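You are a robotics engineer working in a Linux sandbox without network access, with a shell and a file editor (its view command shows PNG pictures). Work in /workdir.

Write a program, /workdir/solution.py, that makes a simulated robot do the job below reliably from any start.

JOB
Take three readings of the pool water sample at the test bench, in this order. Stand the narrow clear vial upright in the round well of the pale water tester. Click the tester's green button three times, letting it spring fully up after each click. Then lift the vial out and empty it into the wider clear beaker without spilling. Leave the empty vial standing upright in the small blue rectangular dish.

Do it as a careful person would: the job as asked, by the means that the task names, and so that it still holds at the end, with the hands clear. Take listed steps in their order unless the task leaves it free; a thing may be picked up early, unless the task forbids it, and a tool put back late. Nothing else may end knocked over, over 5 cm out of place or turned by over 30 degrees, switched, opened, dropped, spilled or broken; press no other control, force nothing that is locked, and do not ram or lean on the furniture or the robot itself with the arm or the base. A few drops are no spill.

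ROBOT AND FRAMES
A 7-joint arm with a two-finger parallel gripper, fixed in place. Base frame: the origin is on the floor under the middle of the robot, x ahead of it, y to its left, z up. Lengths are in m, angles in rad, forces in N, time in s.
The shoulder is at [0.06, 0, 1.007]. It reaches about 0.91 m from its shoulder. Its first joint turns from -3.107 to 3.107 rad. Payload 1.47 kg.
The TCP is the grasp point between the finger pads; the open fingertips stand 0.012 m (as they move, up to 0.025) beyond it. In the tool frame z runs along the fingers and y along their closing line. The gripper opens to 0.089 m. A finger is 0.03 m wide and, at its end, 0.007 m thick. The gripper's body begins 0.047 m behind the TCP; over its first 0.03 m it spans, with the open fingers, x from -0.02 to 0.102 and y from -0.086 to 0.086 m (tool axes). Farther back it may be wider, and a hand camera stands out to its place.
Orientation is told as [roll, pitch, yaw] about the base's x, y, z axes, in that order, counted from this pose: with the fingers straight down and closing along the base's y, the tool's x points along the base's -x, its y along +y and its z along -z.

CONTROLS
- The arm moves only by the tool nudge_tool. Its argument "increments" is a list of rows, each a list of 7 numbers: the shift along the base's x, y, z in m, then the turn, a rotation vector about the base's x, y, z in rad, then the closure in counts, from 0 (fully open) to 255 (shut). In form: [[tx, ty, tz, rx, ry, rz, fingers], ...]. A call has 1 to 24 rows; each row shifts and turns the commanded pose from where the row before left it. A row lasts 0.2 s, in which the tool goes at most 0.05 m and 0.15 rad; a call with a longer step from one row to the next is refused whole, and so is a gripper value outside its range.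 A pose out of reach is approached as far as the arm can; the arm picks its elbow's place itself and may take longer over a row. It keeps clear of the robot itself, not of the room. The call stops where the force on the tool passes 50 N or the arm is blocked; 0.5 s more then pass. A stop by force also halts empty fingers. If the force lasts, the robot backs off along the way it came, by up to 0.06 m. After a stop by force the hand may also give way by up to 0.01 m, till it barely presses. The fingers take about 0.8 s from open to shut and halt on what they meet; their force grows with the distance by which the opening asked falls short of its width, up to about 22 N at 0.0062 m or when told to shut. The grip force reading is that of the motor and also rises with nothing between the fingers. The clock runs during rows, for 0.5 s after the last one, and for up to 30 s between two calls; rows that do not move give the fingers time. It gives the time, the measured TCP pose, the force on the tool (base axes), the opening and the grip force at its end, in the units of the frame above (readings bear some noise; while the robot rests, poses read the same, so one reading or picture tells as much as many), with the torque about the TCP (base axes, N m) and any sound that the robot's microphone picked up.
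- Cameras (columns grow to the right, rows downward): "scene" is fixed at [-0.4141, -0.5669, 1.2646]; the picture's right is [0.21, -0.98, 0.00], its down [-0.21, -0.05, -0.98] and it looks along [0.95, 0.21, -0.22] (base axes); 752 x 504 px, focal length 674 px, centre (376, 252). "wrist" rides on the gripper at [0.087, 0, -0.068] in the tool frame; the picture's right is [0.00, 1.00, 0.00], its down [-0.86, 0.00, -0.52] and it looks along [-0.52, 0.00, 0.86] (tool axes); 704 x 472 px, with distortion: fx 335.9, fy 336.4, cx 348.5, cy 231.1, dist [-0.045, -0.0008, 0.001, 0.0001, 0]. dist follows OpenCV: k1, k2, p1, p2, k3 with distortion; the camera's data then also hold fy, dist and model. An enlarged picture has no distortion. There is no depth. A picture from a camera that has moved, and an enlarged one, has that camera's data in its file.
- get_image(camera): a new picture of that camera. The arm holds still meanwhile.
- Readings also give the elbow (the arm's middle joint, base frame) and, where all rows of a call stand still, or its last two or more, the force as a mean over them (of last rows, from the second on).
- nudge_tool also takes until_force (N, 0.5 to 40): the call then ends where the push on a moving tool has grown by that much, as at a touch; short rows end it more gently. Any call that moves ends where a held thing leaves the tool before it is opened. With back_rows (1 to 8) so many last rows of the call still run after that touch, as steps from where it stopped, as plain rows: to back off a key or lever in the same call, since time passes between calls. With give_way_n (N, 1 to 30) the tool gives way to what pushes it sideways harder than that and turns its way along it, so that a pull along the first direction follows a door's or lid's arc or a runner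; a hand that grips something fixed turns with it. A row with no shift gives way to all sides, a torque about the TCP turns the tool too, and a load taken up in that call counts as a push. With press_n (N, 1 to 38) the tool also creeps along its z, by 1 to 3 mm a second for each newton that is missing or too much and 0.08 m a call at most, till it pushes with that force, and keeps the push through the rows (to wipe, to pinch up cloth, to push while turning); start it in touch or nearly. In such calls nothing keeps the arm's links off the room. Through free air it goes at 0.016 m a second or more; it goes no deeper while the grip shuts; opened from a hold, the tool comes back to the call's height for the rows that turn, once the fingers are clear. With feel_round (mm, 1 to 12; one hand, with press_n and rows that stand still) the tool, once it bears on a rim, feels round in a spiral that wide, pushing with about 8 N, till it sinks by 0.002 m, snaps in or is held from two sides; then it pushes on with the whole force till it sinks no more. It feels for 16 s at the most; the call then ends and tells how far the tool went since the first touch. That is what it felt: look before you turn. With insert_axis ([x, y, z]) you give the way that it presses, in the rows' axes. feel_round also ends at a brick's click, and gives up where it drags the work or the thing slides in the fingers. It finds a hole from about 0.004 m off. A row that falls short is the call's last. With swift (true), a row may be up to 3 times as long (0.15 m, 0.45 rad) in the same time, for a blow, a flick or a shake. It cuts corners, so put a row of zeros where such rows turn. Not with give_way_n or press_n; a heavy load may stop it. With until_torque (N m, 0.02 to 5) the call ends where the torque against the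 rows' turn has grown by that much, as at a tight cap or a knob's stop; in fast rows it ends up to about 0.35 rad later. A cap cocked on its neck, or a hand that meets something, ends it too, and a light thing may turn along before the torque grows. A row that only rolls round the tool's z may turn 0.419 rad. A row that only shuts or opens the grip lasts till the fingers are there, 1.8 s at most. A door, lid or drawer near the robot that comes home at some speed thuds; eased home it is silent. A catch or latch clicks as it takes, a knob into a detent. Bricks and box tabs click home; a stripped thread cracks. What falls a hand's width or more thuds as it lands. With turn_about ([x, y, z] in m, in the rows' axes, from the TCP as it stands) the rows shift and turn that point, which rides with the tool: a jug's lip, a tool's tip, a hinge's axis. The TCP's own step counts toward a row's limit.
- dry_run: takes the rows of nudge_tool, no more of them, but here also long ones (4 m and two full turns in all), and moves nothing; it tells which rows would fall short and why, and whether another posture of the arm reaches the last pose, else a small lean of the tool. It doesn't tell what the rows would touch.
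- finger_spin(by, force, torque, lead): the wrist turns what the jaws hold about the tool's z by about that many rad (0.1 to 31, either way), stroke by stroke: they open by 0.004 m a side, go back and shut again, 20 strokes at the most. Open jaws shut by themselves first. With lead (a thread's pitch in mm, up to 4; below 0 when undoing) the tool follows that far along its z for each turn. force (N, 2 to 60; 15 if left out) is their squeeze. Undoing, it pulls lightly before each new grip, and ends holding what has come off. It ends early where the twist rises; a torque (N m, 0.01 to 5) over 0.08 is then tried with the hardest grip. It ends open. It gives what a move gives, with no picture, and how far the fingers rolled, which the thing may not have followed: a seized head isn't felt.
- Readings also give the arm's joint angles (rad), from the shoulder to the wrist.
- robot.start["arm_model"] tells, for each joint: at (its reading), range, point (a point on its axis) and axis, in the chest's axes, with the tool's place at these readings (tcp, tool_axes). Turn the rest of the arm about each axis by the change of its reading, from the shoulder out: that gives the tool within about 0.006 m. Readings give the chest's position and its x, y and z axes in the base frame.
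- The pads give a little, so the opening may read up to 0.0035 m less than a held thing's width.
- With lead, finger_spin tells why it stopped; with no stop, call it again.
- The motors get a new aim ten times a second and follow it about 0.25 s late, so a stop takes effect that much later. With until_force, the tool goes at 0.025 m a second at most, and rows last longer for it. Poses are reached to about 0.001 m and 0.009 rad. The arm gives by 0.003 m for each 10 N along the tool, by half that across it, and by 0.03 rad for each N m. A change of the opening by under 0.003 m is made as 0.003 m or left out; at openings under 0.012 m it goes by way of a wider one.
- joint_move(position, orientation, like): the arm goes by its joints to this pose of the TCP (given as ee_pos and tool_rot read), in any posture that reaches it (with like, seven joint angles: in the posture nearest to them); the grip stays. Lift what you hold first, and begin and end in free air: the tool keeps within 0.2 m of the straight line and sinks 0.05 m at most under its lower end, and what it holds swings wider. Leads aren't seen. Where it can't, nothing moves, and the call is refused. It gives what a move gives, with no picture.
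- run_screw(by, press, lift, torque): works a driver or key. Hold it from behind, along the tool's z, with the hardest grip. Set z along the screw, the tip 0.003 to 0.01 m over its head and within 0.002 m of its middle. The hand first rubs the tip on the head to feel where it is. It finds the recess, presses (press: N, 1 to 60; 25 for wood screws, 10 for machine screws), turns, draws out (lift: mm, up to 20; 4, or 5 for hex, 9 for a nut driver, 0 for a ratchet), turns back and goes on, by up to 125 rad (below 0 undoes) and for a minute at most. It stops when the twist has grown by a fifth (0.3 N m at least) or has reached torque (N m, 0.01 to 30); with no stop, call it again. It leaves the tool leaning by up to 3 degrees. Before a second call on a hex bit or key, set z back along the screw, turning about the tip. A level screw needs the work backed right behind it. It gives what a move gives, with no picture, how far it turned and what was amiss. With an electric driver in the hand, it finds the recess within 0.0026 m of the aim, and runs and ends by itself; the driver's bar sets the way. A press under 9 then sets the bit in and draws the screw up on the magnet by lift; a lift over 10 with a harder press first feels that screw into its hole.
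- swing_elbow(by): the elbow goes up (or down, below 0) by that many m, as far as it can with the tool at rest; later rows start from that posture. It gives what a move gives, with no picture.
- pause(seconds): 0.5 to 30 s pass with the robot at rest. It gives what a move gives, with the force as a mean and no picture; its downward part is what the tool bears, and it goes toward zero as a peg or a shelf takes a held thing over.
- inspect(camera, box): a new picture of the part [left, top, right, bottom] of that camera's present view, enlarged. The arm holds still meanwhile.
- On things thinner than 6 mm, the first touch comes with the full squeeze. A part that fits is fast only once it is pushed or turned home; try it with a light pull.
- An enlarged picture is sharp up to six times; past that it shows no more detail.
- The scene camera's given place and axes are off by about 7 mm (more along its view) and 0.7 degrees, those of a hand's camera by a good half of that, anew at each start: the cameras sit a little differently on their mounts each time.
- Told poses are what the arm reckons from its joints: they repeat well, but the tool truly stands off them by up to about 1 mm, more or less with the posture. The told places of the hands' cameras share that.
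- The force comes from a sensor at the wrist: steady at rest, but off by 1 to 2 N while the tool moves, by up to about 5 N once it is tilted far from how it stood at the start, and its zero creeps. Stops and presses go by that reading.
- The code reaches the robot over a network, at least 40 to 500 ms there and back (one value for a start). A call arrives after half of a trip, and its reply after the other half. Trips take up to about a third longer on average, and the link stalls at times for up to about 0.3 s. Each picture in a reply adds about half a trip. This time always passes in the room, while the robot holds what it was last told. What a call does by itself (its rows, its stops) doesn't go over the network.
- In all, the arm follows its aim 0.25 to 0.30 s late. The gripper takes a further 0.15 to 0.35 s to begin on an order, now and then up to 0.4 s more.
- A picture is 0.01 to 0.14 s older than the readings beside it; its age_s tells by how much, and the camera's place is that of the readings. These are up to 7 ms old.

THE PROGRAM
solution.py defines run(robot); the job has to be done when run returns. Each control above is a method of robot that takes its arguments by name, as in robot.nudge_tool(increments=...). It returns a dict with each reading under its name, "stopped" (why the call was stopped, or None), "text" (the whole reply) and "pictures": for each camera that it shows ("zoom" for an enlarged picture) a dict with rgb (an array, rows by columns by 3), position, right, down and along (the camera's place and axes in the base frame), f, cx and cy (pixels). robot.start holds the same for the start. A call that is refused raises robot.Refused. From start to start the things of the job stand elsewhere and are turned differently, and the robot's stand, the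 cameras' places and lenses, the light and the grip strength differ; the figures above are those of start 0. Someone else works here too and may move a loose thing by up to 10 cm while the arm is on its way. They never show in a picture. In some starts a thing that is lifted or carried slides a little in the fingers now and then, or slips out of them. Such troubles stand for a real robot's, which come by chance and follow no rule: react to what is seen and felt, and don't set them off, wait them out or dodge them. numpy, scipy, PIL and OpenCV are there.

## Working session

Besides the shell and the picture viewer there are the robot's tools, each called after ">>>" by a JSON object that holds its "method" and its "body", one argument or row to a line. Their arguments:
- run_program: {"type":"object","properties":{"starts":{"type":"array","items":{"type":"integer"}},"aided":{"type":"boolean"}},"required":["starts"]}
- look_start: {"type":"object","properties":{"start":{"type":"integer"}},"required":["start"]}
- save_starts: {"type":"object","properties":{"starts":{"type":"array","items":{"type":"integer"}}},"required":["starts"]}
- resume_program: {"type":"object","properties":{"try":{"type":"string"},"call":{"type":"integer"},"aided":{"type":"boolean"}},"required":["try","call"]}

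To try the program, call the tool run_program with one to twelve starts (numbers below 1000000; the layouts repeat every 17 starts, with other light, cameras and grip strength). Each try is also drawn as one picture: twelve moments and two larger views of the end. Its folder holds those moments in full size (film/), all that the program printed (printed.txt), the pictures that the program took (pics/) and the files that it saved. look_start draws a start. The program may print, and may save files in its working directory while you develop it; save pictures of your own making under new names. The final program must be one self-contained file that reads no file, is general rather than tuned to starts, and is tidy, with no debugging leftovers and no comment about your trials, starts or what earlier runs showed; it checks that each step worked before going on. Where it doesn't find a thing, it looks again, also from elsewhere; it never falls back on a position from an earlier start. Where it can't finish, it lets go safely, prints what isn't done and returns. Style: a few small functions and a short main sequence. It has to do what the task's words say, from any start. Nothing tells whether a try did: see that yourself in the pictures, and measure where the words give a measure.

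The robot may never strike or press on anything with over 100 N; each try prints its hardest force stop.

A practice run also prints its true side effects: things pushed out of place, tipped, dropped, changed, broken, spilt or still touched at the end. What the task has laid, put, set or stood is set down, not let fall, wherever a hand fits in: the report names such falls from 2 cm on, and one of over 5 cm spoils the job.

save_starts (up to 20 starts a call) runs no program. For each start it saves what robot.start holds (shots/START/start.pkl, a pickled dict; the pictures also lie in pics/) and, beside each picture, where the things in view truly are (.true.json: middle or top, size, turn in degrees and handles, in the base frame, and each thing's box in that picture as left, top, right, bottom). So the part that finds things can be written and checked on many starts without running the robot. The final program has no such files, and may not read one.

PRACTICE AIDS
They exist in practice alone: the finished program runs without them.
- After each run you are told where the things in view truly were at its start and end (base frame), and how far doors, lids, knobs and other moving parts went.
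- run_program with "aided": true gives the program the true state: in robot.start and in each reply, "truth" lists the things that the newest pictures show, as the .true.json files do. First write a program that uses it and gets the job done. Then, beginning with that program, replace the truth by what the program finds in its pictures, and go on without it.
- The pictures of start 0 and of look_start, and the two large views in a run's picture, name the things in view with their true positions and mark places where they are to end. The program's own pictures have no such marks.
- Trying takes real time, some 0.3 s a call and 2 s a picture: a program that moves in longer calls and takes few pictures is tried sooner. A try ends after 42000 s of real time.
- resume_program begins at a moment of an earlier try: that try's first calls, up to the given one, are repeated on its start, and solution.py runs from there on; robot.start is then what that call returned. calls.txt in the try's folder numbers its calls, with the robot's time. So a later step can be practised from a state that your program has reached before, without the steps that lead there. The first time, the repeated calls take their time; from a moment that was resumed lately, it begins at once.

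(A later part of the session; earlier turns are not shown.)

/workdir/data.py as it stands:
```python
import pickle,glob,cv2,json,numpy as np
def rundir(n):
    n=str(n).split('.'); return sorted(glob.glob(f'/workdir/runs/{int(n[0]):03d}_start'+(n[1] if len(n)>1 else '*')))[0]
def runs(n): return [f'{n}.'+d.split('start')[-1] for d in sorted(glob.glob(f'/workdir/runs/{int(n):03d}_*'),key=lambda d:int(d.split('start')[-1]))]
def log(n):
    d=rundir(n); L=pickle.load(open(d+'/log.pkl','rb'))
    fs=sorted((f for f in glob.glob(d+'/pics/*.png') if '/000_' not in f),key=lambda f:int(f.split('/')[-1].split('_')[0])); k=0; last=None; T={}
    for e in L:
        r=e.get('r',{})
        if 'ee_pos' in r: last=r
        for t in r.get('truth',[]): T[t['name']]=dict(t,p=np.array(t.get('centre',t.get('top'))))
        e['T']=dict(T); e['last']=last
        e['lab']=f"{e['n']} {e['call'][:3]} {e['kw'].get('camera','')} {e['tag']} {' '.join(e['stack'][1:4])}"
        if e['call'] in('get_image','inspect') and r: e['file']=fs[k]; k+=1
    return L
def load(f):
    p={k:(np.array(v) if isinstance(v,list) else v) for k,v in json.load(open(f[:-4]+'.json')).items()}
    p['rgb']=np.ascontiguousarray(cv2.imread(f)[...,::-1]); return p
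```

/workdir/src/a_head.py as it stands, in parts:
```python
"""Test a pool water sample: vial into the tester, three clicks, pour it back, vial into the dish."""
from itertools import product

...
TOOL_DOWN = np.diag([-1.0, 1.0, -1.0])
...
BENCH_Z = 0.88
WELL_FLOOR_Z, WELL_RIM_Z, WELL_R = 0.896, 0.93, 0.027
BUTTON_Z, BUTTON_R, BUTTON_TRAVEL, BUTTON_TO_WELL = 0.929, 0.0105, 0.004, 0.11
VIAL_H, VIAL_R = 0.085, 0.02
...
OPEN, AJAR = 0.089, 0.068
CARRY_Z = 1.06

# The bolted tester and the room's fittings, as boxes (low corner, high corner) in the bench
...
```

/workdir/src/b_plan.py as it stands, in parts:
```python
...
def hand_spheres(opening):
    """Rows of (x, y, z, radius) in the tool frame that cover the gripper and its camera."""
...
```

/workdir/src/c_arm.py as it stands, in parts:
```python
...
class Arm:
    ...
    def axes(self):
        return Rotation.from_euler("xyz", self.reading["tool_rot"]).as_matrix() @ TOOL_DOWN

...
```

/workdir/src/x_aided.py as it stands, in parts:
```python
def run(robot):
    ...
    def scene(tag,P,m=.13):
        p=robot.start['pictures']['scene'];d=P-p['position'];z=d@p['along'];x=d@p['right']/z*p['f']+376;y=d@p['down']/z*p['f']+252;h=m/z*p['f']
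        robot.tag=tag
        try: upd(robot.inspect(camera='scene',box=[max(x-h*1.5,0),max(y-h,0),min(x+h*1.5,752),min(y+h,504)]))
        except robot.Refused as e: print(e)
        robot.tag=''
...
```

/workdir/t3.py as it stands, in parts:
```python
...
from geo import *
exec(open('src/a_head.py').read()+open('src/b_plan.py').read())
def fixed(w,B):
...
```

View /workdir/v/a.png

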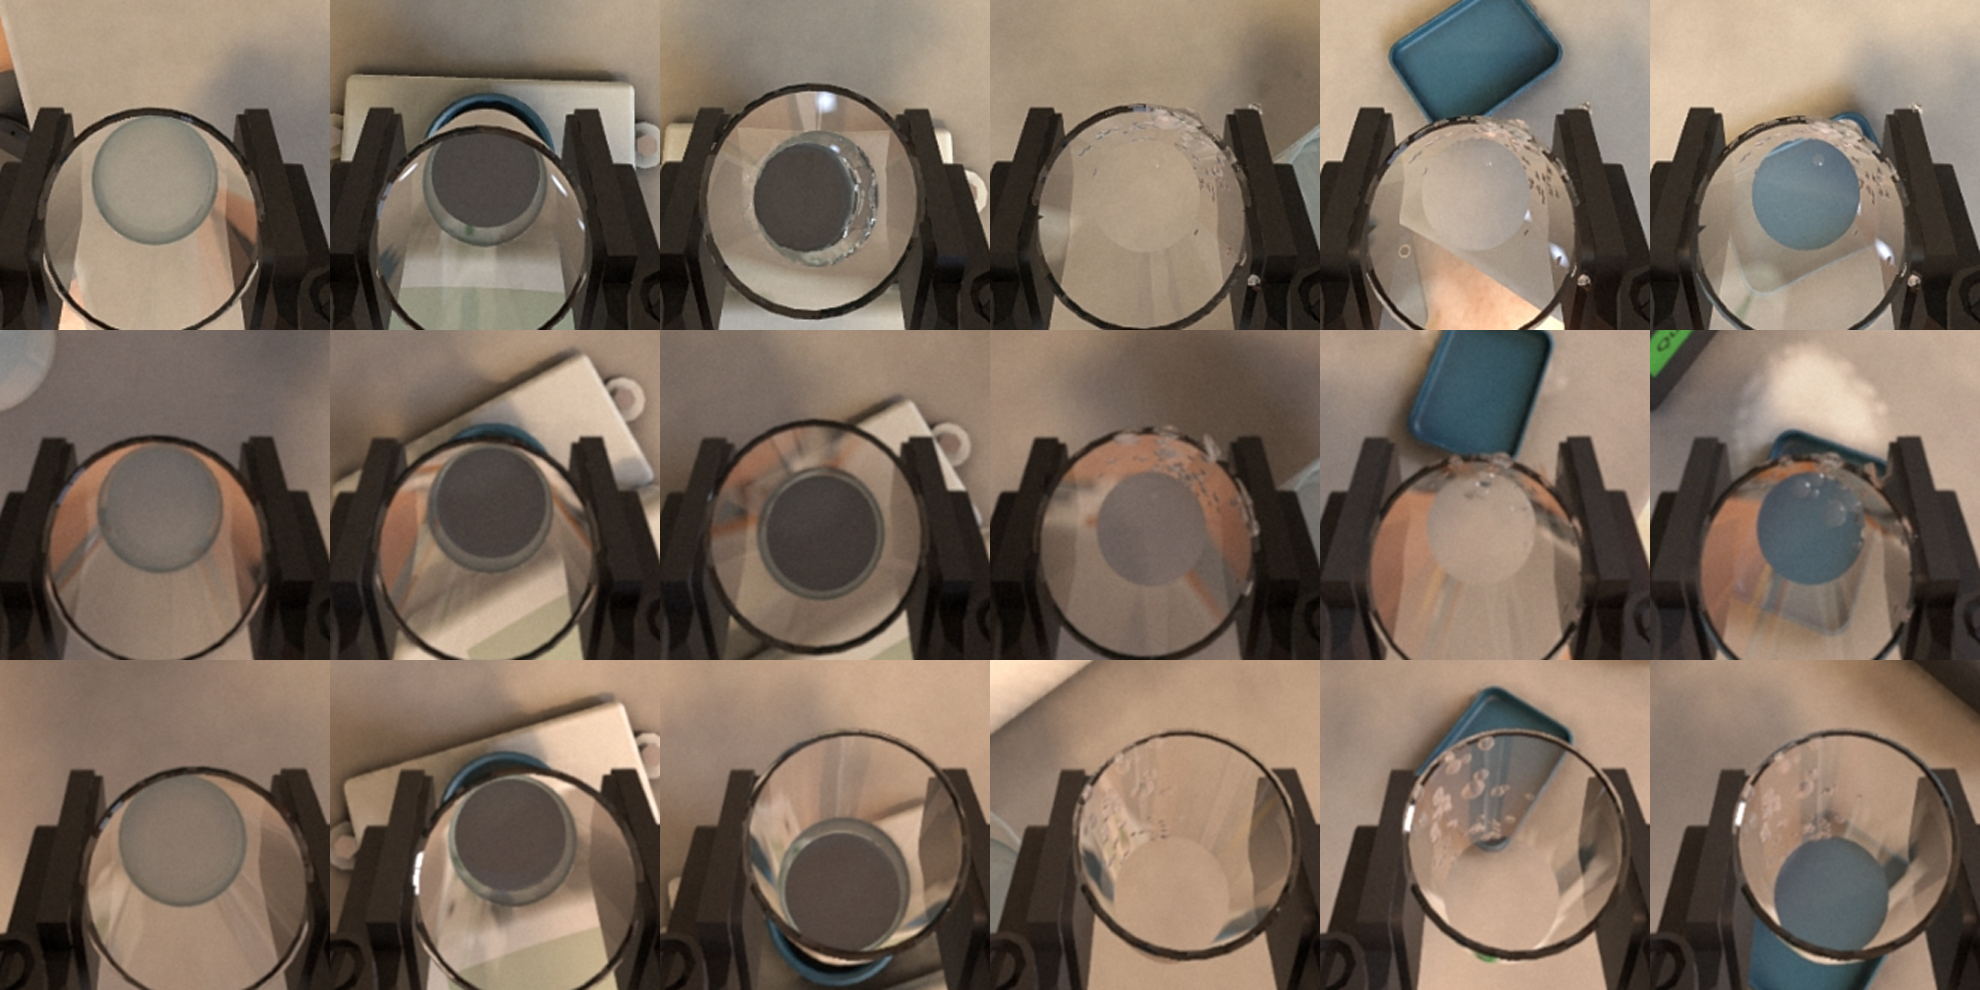

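```bash
cd /workdir; cat > src/d_see.py <<'E'


# ---------------------------------------------------------------- seeing

class View:
    """A picture with its camera; `shift` moves the camera along its own axes."""

    def __init__(self, picture, shift=(0, 0, 0)):
        self.rgb = np.asarray(picture["rgb"], np.float32)
        self.axes = np.array([picture["right"], picture["down"], picture["along"]])
        self.eye = np.asarray(picture["position"]) + np.asarray(shift) @ self.axes
        self.focal = np.array([picture["f"], picture.get("fy", picture["f"])])
        self.middle = np.array([picture["cx"], picture["cy"]]) - 0.5
        self.bend = picture.get("dist", (0, 0))[:2]
        self.clear = np.ones(self.rgb.shape[:2], np.float32)

    def pixels(self, points):
        """Where the points show in the picture; far outside it where they do not."""
        local = (points - self.eye) @ self.axes.T
        flat = local[..., :2] / np.maximum(local[..., 2:], 1e-3)
        r2 = np.minimum(np.sum(flat ** 2, -1, keepdims=True), 4)
        return flat * (1 + self.bend[0] * r2 + self.bend[1] * r2 ** 2) * self.focal + self.middle

    def hide(self, points, radii):
        """Leave out what these spheres cover."""
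        depths = (points - self.eye) @ self.axes[2]
        for pixel, radius, depth in zip(self.pixels(points), radii, depths):
            if depth > 0.065:
                cv2.circle(self.clear, (int(pixel[0]), int(pixel[1])), int(self.focal[0] * radius / depth), 0, -1)

    def plan(self, centre, half, step):
        """The picture laid out on the level plane round the centre, and where that is in sight."""
        ticks = np.arange(-round(half / step), round(half / step) + 1) * step
        grid = np.stack([*np.meshgrid(ticks, ticks), np.zeros((len(ticks),) * 2)], -1) + centre
        at = self.pixels(grid).astype(np.float32)
        rgb = cv2.remap(self.rgb, at, None, cv2.INTER_LINEAR, borderMode=cv2.BORDER_REPLICATE)
        return grid, rgb, cv2.erode(cv2.remap(self.clear, at, None, cv2.INTER_NEAREST), None)


def edge_field(rgb):
    """The direction of the edges as a doubled angle, of length 1 where they stand out of the grain."""
    smooth = cv2.GaussianBlur(rgb, (0, 0), 0.8)
    gx, gy = cv2.Scharr(smooth, -1, 1, 0), cv2.Scharr(smooth, -1, 0, 1)
    xx, yy, xy = (cv2.GaussianBlur(part.sum(2), (0, 0), 0.6) for part in (gx * gx, gy * gy, gx * gy))
    strength = xx + yy + 4 * np.percentile(xx + yy, 40) + 1500
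    return (xx - yy) / strength, 2 * xy / strength


def outline_kernel(radius, half, yaw, step):
    """Weights along a circle, or a box with round corners, and its doubled normal angle there."""
    size = int((np.hypot(*half) + radius) / step) + 4
    x, y = np.meshgrid(*[np.arange(-size, size + 1) * step] * 2)
    along, across = x * np.cos(yaw) + y * np.sin(yaw), y * np.cos(yaw) - x * np.sin(yaw)
    gap = np.hypot(np.maximum(abs(along) - half[0], 0), np.maximum(abs(across) - half[1], 0)) - radius
    weight = np.exp(-(gap / max(0.0009, step)) ** 2)
    return weight / weight.sum(), 2 * np.arctan2(*np.gradient(gap))


def find_outline(view, centre, reach, radius, half=(0, 0), tint=None):
    """The best match within reach of the centre for a level outline at its height: (score, point).

    The score is about the share of the outline that shows; a tint must fill the outline."""
    step = np.clip(np.linalg.norm(view.eye - centre) / view.focal[0], 0.0003, 0.001)
    grid, rgb, seen = view.plan(centre, reach + radius + np.hypot(*half) + 0.005, step)
    cos, sin = edge_field(rgb)
    score = 0
    for yaw in np.radians(np.arange(0, 180, 4)) if any(half) else [0]:
        weight, angle = outline_kernel(radius, half, yaw, step)
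        fit = cv2.filter2D(cos * seen, -1, weight * np.cos(angle)) + cv2.filter2D(sin * seen, -1, weight * np.sin(angle))
        score = np.maximum(score, fit / np.maximum(cv2.filter2D(seen, -1, weight), 0.8))
    if tint:
        size = int(1.3 * (radius + half[1]) / step) | 1
        score *= cv2.blur(tint(rgb) * seen, (size, size)) > 0.4
    score *= np.linalg.norm(grid - centre, axis=2) <= reach
    best = np.unravel_index(np.argmax(score), score.shape)
    near = np.linalg.norm(grid - grid[best], axis=2) < 0.003
    return score[best], np.average(grid[near], 0, np.maximum(score[near] - 0.85 * score[best], 1e-9))


def is_green(rgb):
    return rgb[..., 1] > 1.25 * np.maximum(rgb[..., 0], rgb[..., 2]) + 5


def is_blue(rgb):
    return rgb[..., 2] > 1.15 * rgb[..., 0] + 2


def fingertips(pictures):
    """Where the tips of the two open fingers show, from pictures with changing backgrounds."""
    grey = np.percentile([np.asarray(p["rgb"], np.float32).mean(2) for p in pictures], 70, axis=0)
    tips = []
    for left in (120, 410):
        part = grey[250:390, left:left + 170]
        dark = part < (np.percentile(part, 10) + np.median(part[:25])) / 2
        _, labels, stats, _ = cv2.connectedComponentsWithStats(dark.astype(np.uint8))
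        rows, columns = np.nonzero(labels == 1 + np.argmax(stats[1:, cv2.CC_STAT_AREA]))
        tips.append((columns[:600].mean() + left, rows[:600].mean() + 250))
    return np.array(tips)
E
cat > t4.py <<'E'
from data import *
import time
exec(''.join(open(f'src/{f}.py').read() for f in('a_head','b_plan','d_see')))
np.set_printoptions(precision=1,suppress=True,linewidth=200)
A=[]
for n in runs(5)+runs(6):
    A.append(fingertips([load(e['file']) for e in log(n) if e['tag']=='survey']).ravel()); s=n.split('.')[1]
    print(n,A[-1],fingertips([load(f'shots/{s}/pics/000_wrist.png')]).ravel())
B=np.array([fingertips([load(f)]).ravel() for f in glob.glob('shots/*/pics/000_wrist.png')])
print(np.mean(A,0),np.std(A,0),np.median(B,0),np.median(B[:,2]-B[:,0]))
for f in('0','6.2'):
  p=load(f'shots/0/pics/000_wrist.png') if f=='0' else load(log(f)[1]['file']); r=pickle.load(open('shots/0/start.pkl','rb')) if f=='0' else log(f)[1]['last']
  R=Rotation.from_euler('xyz',r['tool_rot']).as_matrix()@TOOL_DOWN; V=View(p); print(R.T@(V.eye-r['ee_pos'])*1e3,V.axes@R*1e3, V.pixels(r['ee_pos']+np.array([[.015,.048,.012],[.015,-.048,.012]])@R.T))
E
python t4.py
```

```text
5.1 [179.6 294.8 495.4 296.1] [179.9 294.9 495.6 296.1]
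6.0 [187.4 315.6 487.6 316.7] [187.5 315.6 487.8 316.8]
6.2 [186.7 315.6 495.4 317.6] [190.2 315.7 495.5 317.5]
6.4 [164.9 308.3 497.4 308.8] [135.3 274.7 497.8 308.9]
6.5 [183.1 296.9 499.3 295.6] [183.  296.8 500.4 295.6]
6.6 [173.9 306.6 496.2 307. ] [173.8 306.6 487.6 306.4]
6.9 [191.5 316.3 497.2 315.4] [191.7 316.9 497.8 315. ]
6.10 [195.4 308.5 485.3 308.8] [198.7 305.  485.5 309. ]
6.12 [196.4 308.  521.9 307.7] [156.4 253.6 521.8 306.8]
6.13 [207.9 319.1 524.5 316.9] [220.1 312.1 521.3 315.4]
6.15 [182.  314.8 502.1 314.3] [159.9 310.3 502.3 314.4]
[186.2 309.5 500.2 309.5] [11.1  7.6 11.8  7.5] [187.5 309.2 500.8 308.9] 312.98333333333335
[ 86.3  -0.5 -67.7] [[   0.9 1000.     0.2]
 [-856.4    1.  -516.4]
 [-516.4    0.3  856.4]] [[501.  293.8]
 [197.5 293.5]]
[ 86.3  -0.6 -67.8] [[   1.1 1000.    -2.8]
 [-856.9   -0.6 -515.5]
 [-515.5    3.   856.9]] [[500.4 293.4]
 [197.2 293.8]]
```

```bash
cd /workdir; cat >> src/d_see.py <<'E'


def camera_shift(pictures):
    """How far the hand camera sits off its told place, judged by where the open fingers show."""
    view = View(pictures[0])
    rays = (fingertips(pictures) - view.middle) / view.focal
    rays /= 1 + view.bend[0] * np.sum(rays ** 2, 1, keepdims=True)
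    depth = FINGERTIP_SPAN / np.linalg.norm(rays[1] - rays[0])
    return FINGERTIP_MIDDLE - depth * np.append(rays.mean(0), 1)
E
python - <<'E'
s=open('src/a_head.py').read()
s=s.replace("CARRY_Z = 1.06\n","""
# The open fingertips: their distance, and the point between them in the hand camera's axes.
FINGERTIP_SPAN, FINGERTIP_MIDDLE = 0.097, np.array([0.0, 0.0243, 0.1032])
""")
open('src/a_head.py','w').write(s)
E
cat > t5.py <<'E'
from data import *
import time
exec(''.join(open(f'src/{f}.py').read() for f in('a_head','b_plan','d_see')))
np.set_printoptions(precision=2,suppress=True,linewidth=200)
def view(e,sh,hide=True):
    V=View(load(e['file']),sh); r=e['last']; R=Rotation.from_euler('xyz',r['tool_rot']).as_matrix()@TOOL_DOWN
    if hide: s=hand_spheres(r['opening']); V.hide(r['ee_pos']+s[:,:3]@R.T,s[:,3])
    return V
if __name__=='__main__':
  E={}
  for n in runs(5)+runs(6):
    L=log(n); sh=camera_shift([load(e['file']) for e in L if e['tag']=='survey'])
    for e in L:
        if 'file' not in e: continue
        T=e['T'];v=T['sample vial'];jobs=[]
        if e['tag'] in('hover vial','round vial','above well','above dish') and e['last']['opening']>.05: jobs=[(e['tag'],(*v['p'][:2],v['foot_top_z'][1]),np.arange(.018,.0212,.0004))]
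        if e['n']==5: jobs=[('well',(*T["water tester's well"]['p'][:2],.93),np.arange(.023,.029,.0005)),('button',(*T['test button']['p'][:2],.929),np.arange(.008,.013,.0005))]
        if e['tag']=='pour' and e['call']=='get_image' and v['tilt']<50: jobs=[('beaker',(*T['pool sample beaker']['p'][:2],.97),np.arange(.035,.04,.0005))]
        for k,c,rs in jobs:
            V=view(e,sh,False);c=np.array(c);o=[find_outline(V,c,.008,r) for r in rs];i=np.argmax([a[0] for a in o])
            E.setdefault(k,[]).append([*(V.axes[:2]@(o[i][1]-c)*1e3),rs[i]*1e3,o[i][0],np.linalg.norm(V.eye-c)])
  for k,v in E.items(): print(k,np.mean(v,0),np.std(v,0),np.min(v,0)[3])
E
time python t5.py
```

```text
well [-0.21  1.69 23.86  0.9   0.26] [0.91 0.58 0.22 0.01 0.  ] 0.8773869872093201
button [-0.7   0.18 11.09  0.89  0.25] [0.85 0.79 0.7  0.02 0.  ] 0.8483927249908447
hover vial [-0.56  0.54 19.68  0.93  0.15] [0.85 0.47 0.29 0.03 0.  ] 0.8569039106369019
round vial [-0.64  0.49 19.51  0.92  0.09] [0.96 0.39 0.21 0.04 0.  ] 0.8434779644012451
above well [-0.85  0.42 19.27  0.86  0.15] [0.77 0.39 0.15 0.03 0.  ] 0.815895140171051
beaker [-0.55  0.1  38.68  0.82  0.14] [0.9  1.08 1.23 0.12 0.  ] 0.5687376260757446
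above dish [-0.61  0.41 19.2   0.76  0.15] [1.11 0.52 0.34 0.03 0.  ] 0.7266449332237244
real	0m11.747s
user	0m11.803s
sys	0m0.124s
```

```bash
cd /workdir; python - <<'E'
s=open('src/a_head.py').read()
s=s.replace("np.array([0.0, 0.0243, 0.1032])","np.array([0.0006, 0.0239, 0.1032])")
s=s.replace("from itertools import product","from collections import namedtuple\nfrom itertools import product")
open('src/a_head.py','w').write(s)
s=open('src/d_see.py').read()
a=s.index('def outline_kernel'); b=s.index('def fingertips')
s=s[:a]+'''def is_green(rgb):
    return rgb[..., 1] > 1.2 * np.maximum(rgb[..., 0], rgb[..., 2]) + 5


def is_blue(rgb):
    return rgb[..., 2] > 1.15 * rgb[..., 0] + 2


# A level rim: a circle, or a box of half sides `half` grown by the radius, filled with a tint.
Outline = namedtuple("Outline", "radius wall half tint", defaults=(0.0, (0, 0), None))
BUTTON = Outline(BUTTON_R, tint=is_green)
WELL_RIM = Outline(0.0255, 0.003)
VIAL_RIM = Outline(0.0194, 0.0012)
VIAL_FLOOR = Outline(0.0186)
BEAKER_RIM = Outline(0.0385, 0.002)
DISH_RIM = Outline(0.009, 0.002, (0.03, 0.02), is_blue)


def outline_kernel(outline, yaw, step):
    """Weights along the outline, and the doubled angle of its normal there."""
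    size = int((np.hypot(*outline.half) + outline.radius + outline.wall) / step) + 4
    x, y = np.meshgrid(*[np.arange(-size, size + 1) * step] * 2)
    sides = abs(np.stack([x * np.cos(yaw) + y * np.sin(yaw), y * np.cos(yaw) - x * np.sin(yaw)], -1))
    gap = np.linalg.norm(np.maximum(sides - outline.half, 0), axis=2) - outline.radius
    weight = np.exp(-((abs(gap) - outline.wall / 2) / max(0.0006, step)) ** 2)
    return weight / weight.sum(), 2 * np.arctan2(*np.gradient(gap))


def outline_scores(view, outline, centre, reach, step):
    """For level points round the centre: about what share of the outline shows there."""
    grid, rgb, seen = view.plan(centre, reach + outline.radius + np.hypot(*outline.half) + 0.005, step)
    cos, sin = edge_field(rgb)
    score = 0
    for yaw in np.radians(np.arange(0, 180, 4)) if any(outline.half) else [0]:
        weight, angle = outline_kernel(outline, yaw, step)
        fit = cv2.filter2D(cos * seen, -1, weight * np.cos(angle))
        fit += cv2.filter2D(sin * seen, -1, weight * np.sin(angle))
        score = np.maximum(score, fit / np.maximum(cv2.filter2D(seen, -1, weight), 0.8))
    if outline.tint:
        size = int(1.3 * (outline.radius + outline.half[1]) / step) | 1
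        score *= cv2.blur(outline.tint(rgb) * seen, (size, size)) > 0.4
    return grid, score * (np.linalg.norm(grid - centre, axis=2) <= reach)


def peak(grid, score):
    best = np.unravel_index(np.argmax(score), score.shape)
    near = np.linalg.norm(grid - grid[best], axis=2) < 0.003
    return score[best], np.average(grid[near], 0, np.maximum(score[near] - 0.85 * score[best], 1e-9))


def find_outline(view, outline, centre, reach):
    """The best match within reach of the centre, at its height: (score, point)."""
    step = np.clip(np.linalg.norm(view.eye - centre) / view.focal[0], 0.0003, 0.001)
    return peak(*outline_scores(view, outline, np.asarray(centre), reach, max(step, reach / 250)))


'''+s[b:]
open('src/d_see.py','w').write(s)
E
cat > t6.py <<'E'
from t5 import *
D={'well':[],'beaker':[],'dish':[]}
for n in runs(5)+runs(6):
    L=log(n); sh=camera_shift([load(e['file']) for e in L if e['tag']=='survey'])
    for e in L:
        if 'file' not in e: continue
        T=e['T']
        if e['tag']=='survey': D['well'].append((view(e,sh),T["water tester's well"]['p'][:2]))
        if e['tag']=='pour' and e['call']=='get_image' and T['sample vial']['tilt']<50 or e['n']==14: D['beaker'].append((view(e,sh),T['pool sample beaker']['p'][:2]))
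        if 'dishview' in e['tag']: D['dish'].append((view(e,sh,False),T['reagent dish']['p'][:2]))
def test(k,z,o):
    R=[]
    for V,c in D[k]:
        c=np.array([*c,z]);s,p=find_outline(V,o,c,.006);R.append([s,*(V.axes[:2]@(p-c)*1e3)])
    R=np.array(R); return f'{k} {z} {o[:3]} {R.mean(0)} {R.std(0)} {R[:,0].min():.2f}'
for z in(.926,.928,.93,.932): print(test('well',z,WELL_RIM))
for r,w in((.025,.002),(.0255,.002),(.026,.003)): print(test('well',.93,Outline(r,w)))
for r,w in((.0375,.002),(.038,.002),(.0385,.002),(.039,.002),(.0385,.001),(.0385,.003)): print(test('beaker',.97,Outline(r,w)))
for r,w,h in((.009,.002,(.03,.02)),(.011,.002,(.028,.018)),(.0085,.003,(.03,.02)),(.007,.002,(.032,.022)),(.01,.0,(.03,.02)),(.008,.002,(.03,.02))): print(test('dish',.89,Outline(r,w,h,is_blue)))
E
time python t6.py
```

```text
well 0.926 (0.0255, 0.003, (0, 0)) [0.71 0.47 0.29] [0.2  2.14 1.43] 0.07
well 0.928 (0.0255, 0.003, (0, 0)) [0.71 0.46 0.63] [0.2  1.84 1.49] 0.08
well 0.93 (0.0255, 0.003, (0, 0)) [0.7  0.42 0.91] [0.2  1.95 1.66] 0.06
well 0.932 (0.0255, 0.003, (0, 0)) [0.69 0.37 1.16] [0.2  2.38 1.84] 0.05
well 0.93 (0.025, 0.002, (0, 0)) [0.74 0.52 0.86] [0.21 1.82 1.62] 0.05
well 0.93 (0.0255, 0.002, (0, 0)) [0.72 0.43 0.8 ] [0.2  1.84 1.57] 0.06
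well 0.93 (0.026, 0.003, (0, 0)) [0.67 0.41 0.89] [0.18 1.98 1.6 ] 0.08
beaker 0.97 (0.0375, 0.002, (0, 0)) [ 0.56  0.02 -0.64] [0.18 1.43 1.  ] 0.00
beaker 0.97 (0.038, 0.002, (0, 0)) [ 0.62 -0.02 -0.4 ] [0.2  1.51 0.83] 0.00
beaker 0.97 (0.0385, 0.002, (0, 0)) [ 0.68 -0.11 -0.2 ] [0.23 1.52 0.8 ] 0.00
beaker 0.97 (0.039, 0.002, (0, 0)) [ 0.7  -0.17 -0.05] [0.24 1.51 0.81] 0.00
beaker 0.97 (0.0385, 0.001, (0, 0)) [ 0.71 -0.03 -0.31] [0.24 1.47 0.92] 0.00
beaker 0.97 (0.0385, 0.003, (0, 0)) [ 0.6  -0.42 -0.36] [0.21 1.31 1.31] 0.00
dish 0.89 (0.009, 0.002, (0.03, 0.02)) [ 0.61  5.8  -4.32] [ 0.23 16.91 14.12] 0.00
dish 0.89 (0.011, 0.002, (0.028, 0.018)) [ 0.6   5.73 -4.35] [ 0.22 16.66 13.88] 0.00
dish 0.89 (0.0085, 0.003, (0.03, 0.02)) [ 0.56  5.87 -4.37] [ 0.21 16.9  14.1 ] 0.00
dish 0.89 (0.007, 0.002, (0.032, 0.022)) [ 0.6   5.89 -4.26] [ 0.22 17.16 14.36] 0.00
dish 0.89 (0.01, 0.0, (0.03, 0.02)) [ 0.64  5.8  -4.22] [ 0.23 17.19 14.38] 0.00
dish 0.89 (0.008, 0.002, (0.03, 0.02)) [ 0.56  5.9  -4.62] [ 0.22 16.6  13.79] 0.00
real	0m22.108s
user	0m21.945s
sys	0m0.316s
```

```bash
cd /workdir; python - <<'E'
s=open('src/d_see.py').read()
s=s.replace("Outline(0.0255, 0.003)","Outline(0.0252, 0.002)").replace("Outline(0.0385, 0.002)","Outline(0.0387, 0.001)").replace("Outline(0.009, 0.002, (0.03, 0.02), is_blue)","Outline(0.0095, 0.001, (0.03, 0.02), is_blue)").replace("np.arange(0, 180, 4)","np.arange(0, 180, 5)")
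open('src/d_see.py','w').write(s)
s=open('src/a_head.py').read()
s=s.replace("0.896, 0.93, 0.027","0.896, 0.928, 0.027").replace("0.929, 0.0105,","0.929, 0.011,")
open('src/a_head.py','w').write(s)
E
cat > t7.py <<'E'
from t5 import *
import sys
for n in runs(5)+runs(6):
    L=log(n); S=[e for e in L if e['tag']=='survey']; sh=camera_shift([load(e['file']) for e in S]); T=S[-1]['T']
    W=T["water tester's well"];w=W['p']*[1,1,0];B=Rotation.from_euler('z',W['yaw']+90,True).as_matrix(); t=time.time(); print(n,end=' ')
    for name,o,z in(('sample vial',VIAL_RIM,.965),('pool sample beaker',BEAKER_RIM,.97),('reagent dish',DISH_RIM,.89)):
        tr=[];fa=(0,)
        for e,q in zip(S,[(-.05,0),(-.15,-.22),(.12,-.22),(.12,.22),(-.15,.22)]):
            g,s=outline_scores(view(e,sh),o,w+B@[*q,z],.32,.0012); uv=(g-w)@B
            s*=(uv[...,0]>-.34)&(uv[...,0]<.28)&(abs(uv[...,1])<.48)
            near=np.linalg.norm(g[...,:2]-T[name]['p'][:2],axis=2)<.01; tr.append((s*near).max()); s2,p=peak(g,s*~near); fa=max(fa,(round(s2,2),*((p-w)@B)[:2].round(2)))
        print('|',np.sort(tr)[::-1][:3],'F',np.array(fa),end=' ')
    e=[e for e in L if 'dishview' in e['tag']][0];print('%.2f'%find_outline(view(e,sh,False),DISH_RIM,np.array([*T['reagent dish']['p'][:2],.89]),.01)[0],'%.0fs'%(time.time()-t))
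E
time python t7.py
```

```text
5.1 | [0.9  0.8  0.56] F [ 0.95 -0.01 -0.  ] | [0.9 0.  0. ] F [ 0.64  0.06 -0.31] | [0.96 0.   0.  ] F [ 0.85  0.08 -0.34] Traceback (most recent call last):
  File "/workdir/t7.py", line 13, in <module>
    e=[e for e in L if 'dishview' in e['tag']][0];print('%.2f'%find_outline(view(e,sh,False),DISH_RIM,np.array([*T['reagent dish']['p'][:2],.89]),.01)[0],'%.0fs'%(time.time()-t))
      ~~~~~~~~~~~~~~~~~~~~~~~~~~~~~~~~~~~~~~~~^^^
IndexError: list index out of range

real	0m8.782s
user	0m8.810s
sys	0m0.158s
```

```bash
cd /workdir; sed -i 's/runs(5)+runs(6)/runs(6)/; s/axis=2)<.01; tr/axis=2)<.01; far=np.linalg.norm(g[...,:2]-T[name]["p"][:2],axis=2)>.025; tr/; s/s\*~near/s*far/' t7.py; time python t7.py
```

```text
6.0 | [0.93 0.9  0.  ] F [ 0.95 -0.01 -0.  ] | [0.85 0.84 0.  ] F [ 0.61 -0.24 -0.04] | [0.91 0.87 0.  ] F [ 0.64 -0.    0.01] 0.72 8s
6.2 | [0.9  0.03 0.  ] F [ 0.95 -0.01 -0.  ] | [0.88 0.85 0.74] F [ 0.71 -0.23 -0.15] | [0.96 0.   0.  ] F [ 0.56  0.   -0.03] 0.82 8s
6.4 | [0.93 0.   0.  ] F [ 0.95 -0.01  0.  ] | [0.88 0.   0.  ] F [ 0.64 -0.27  0.08] | [0.92 0.81 0.  ] F [ 0.68  0.   -0.01] 0.74 8s
6.5 | [0.92 0.57 0.  ] F [ 0.95 -0.01 -0.  ] | [0.88 0.77 0.  ] F [ 0.59  0.18 -0.18] | [0.91 0.   0.  ] F [0.68 0.   0.01] 0.60 8s
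6.6 | [0.87 0.02 0.  ] F [ 0.93 -0.01 -0.  ] | [0.82 0.   0.  ] F [ 0.56 -0.27  0.03] | [0.94 0.89 0.  ] F [0.58 0.01 0.02] 0.64 8s
6.9 | [0.88 0.84 0.48] F [ 0.95 -0.01  0.  ] | [0.85 0.37 0.19] F [ 0.54 -0.22 -0.26] | [0.94 0.   0.  ] F [ 0.64 -0.   -0.02] 0.83 8s
6.10 | [0.85 0.41 0.  ] F [ 0.96 -0.01  0.  ] | [0.9 0.2 0. ] F [ 0.63  0.02 -0.2 ] | [0.94 0.91 0.  ] F [ 0.63 -0.01 -0.01] 0.57 8s
6.12 | [0.9  0.89 0.86] F [ 0.96 -0.01 -0.  ] | [0.89 0.48 0.  ] F [0.61 0.05 0.02] | [0.88 0.88 0.63] F [0.63 0.   0.01] 0.60 8s
6.13 | [0.84 0.   0.  ] F [ 0.96 -0.01  0.  ] | [0.74 0.28 0.  ] F [ 0.64 -0.02 -0.32] | [0.93 0.71 0.  ] F [ 0.64  0.01 -0.01] 0.00 8s
6.15 | [0.9  0.9  0.36] F [ 0.96 -0.01 -0.  ] | [0.9 0.  0. ] F [ 0.69 -0.27 -0.16] | [0.93 0.   0.  ] F [ 0.64 -0.01  0.01] 0.86 8s
real	1m23.212s
user	1m23.127s
sys	0m0.615s
```

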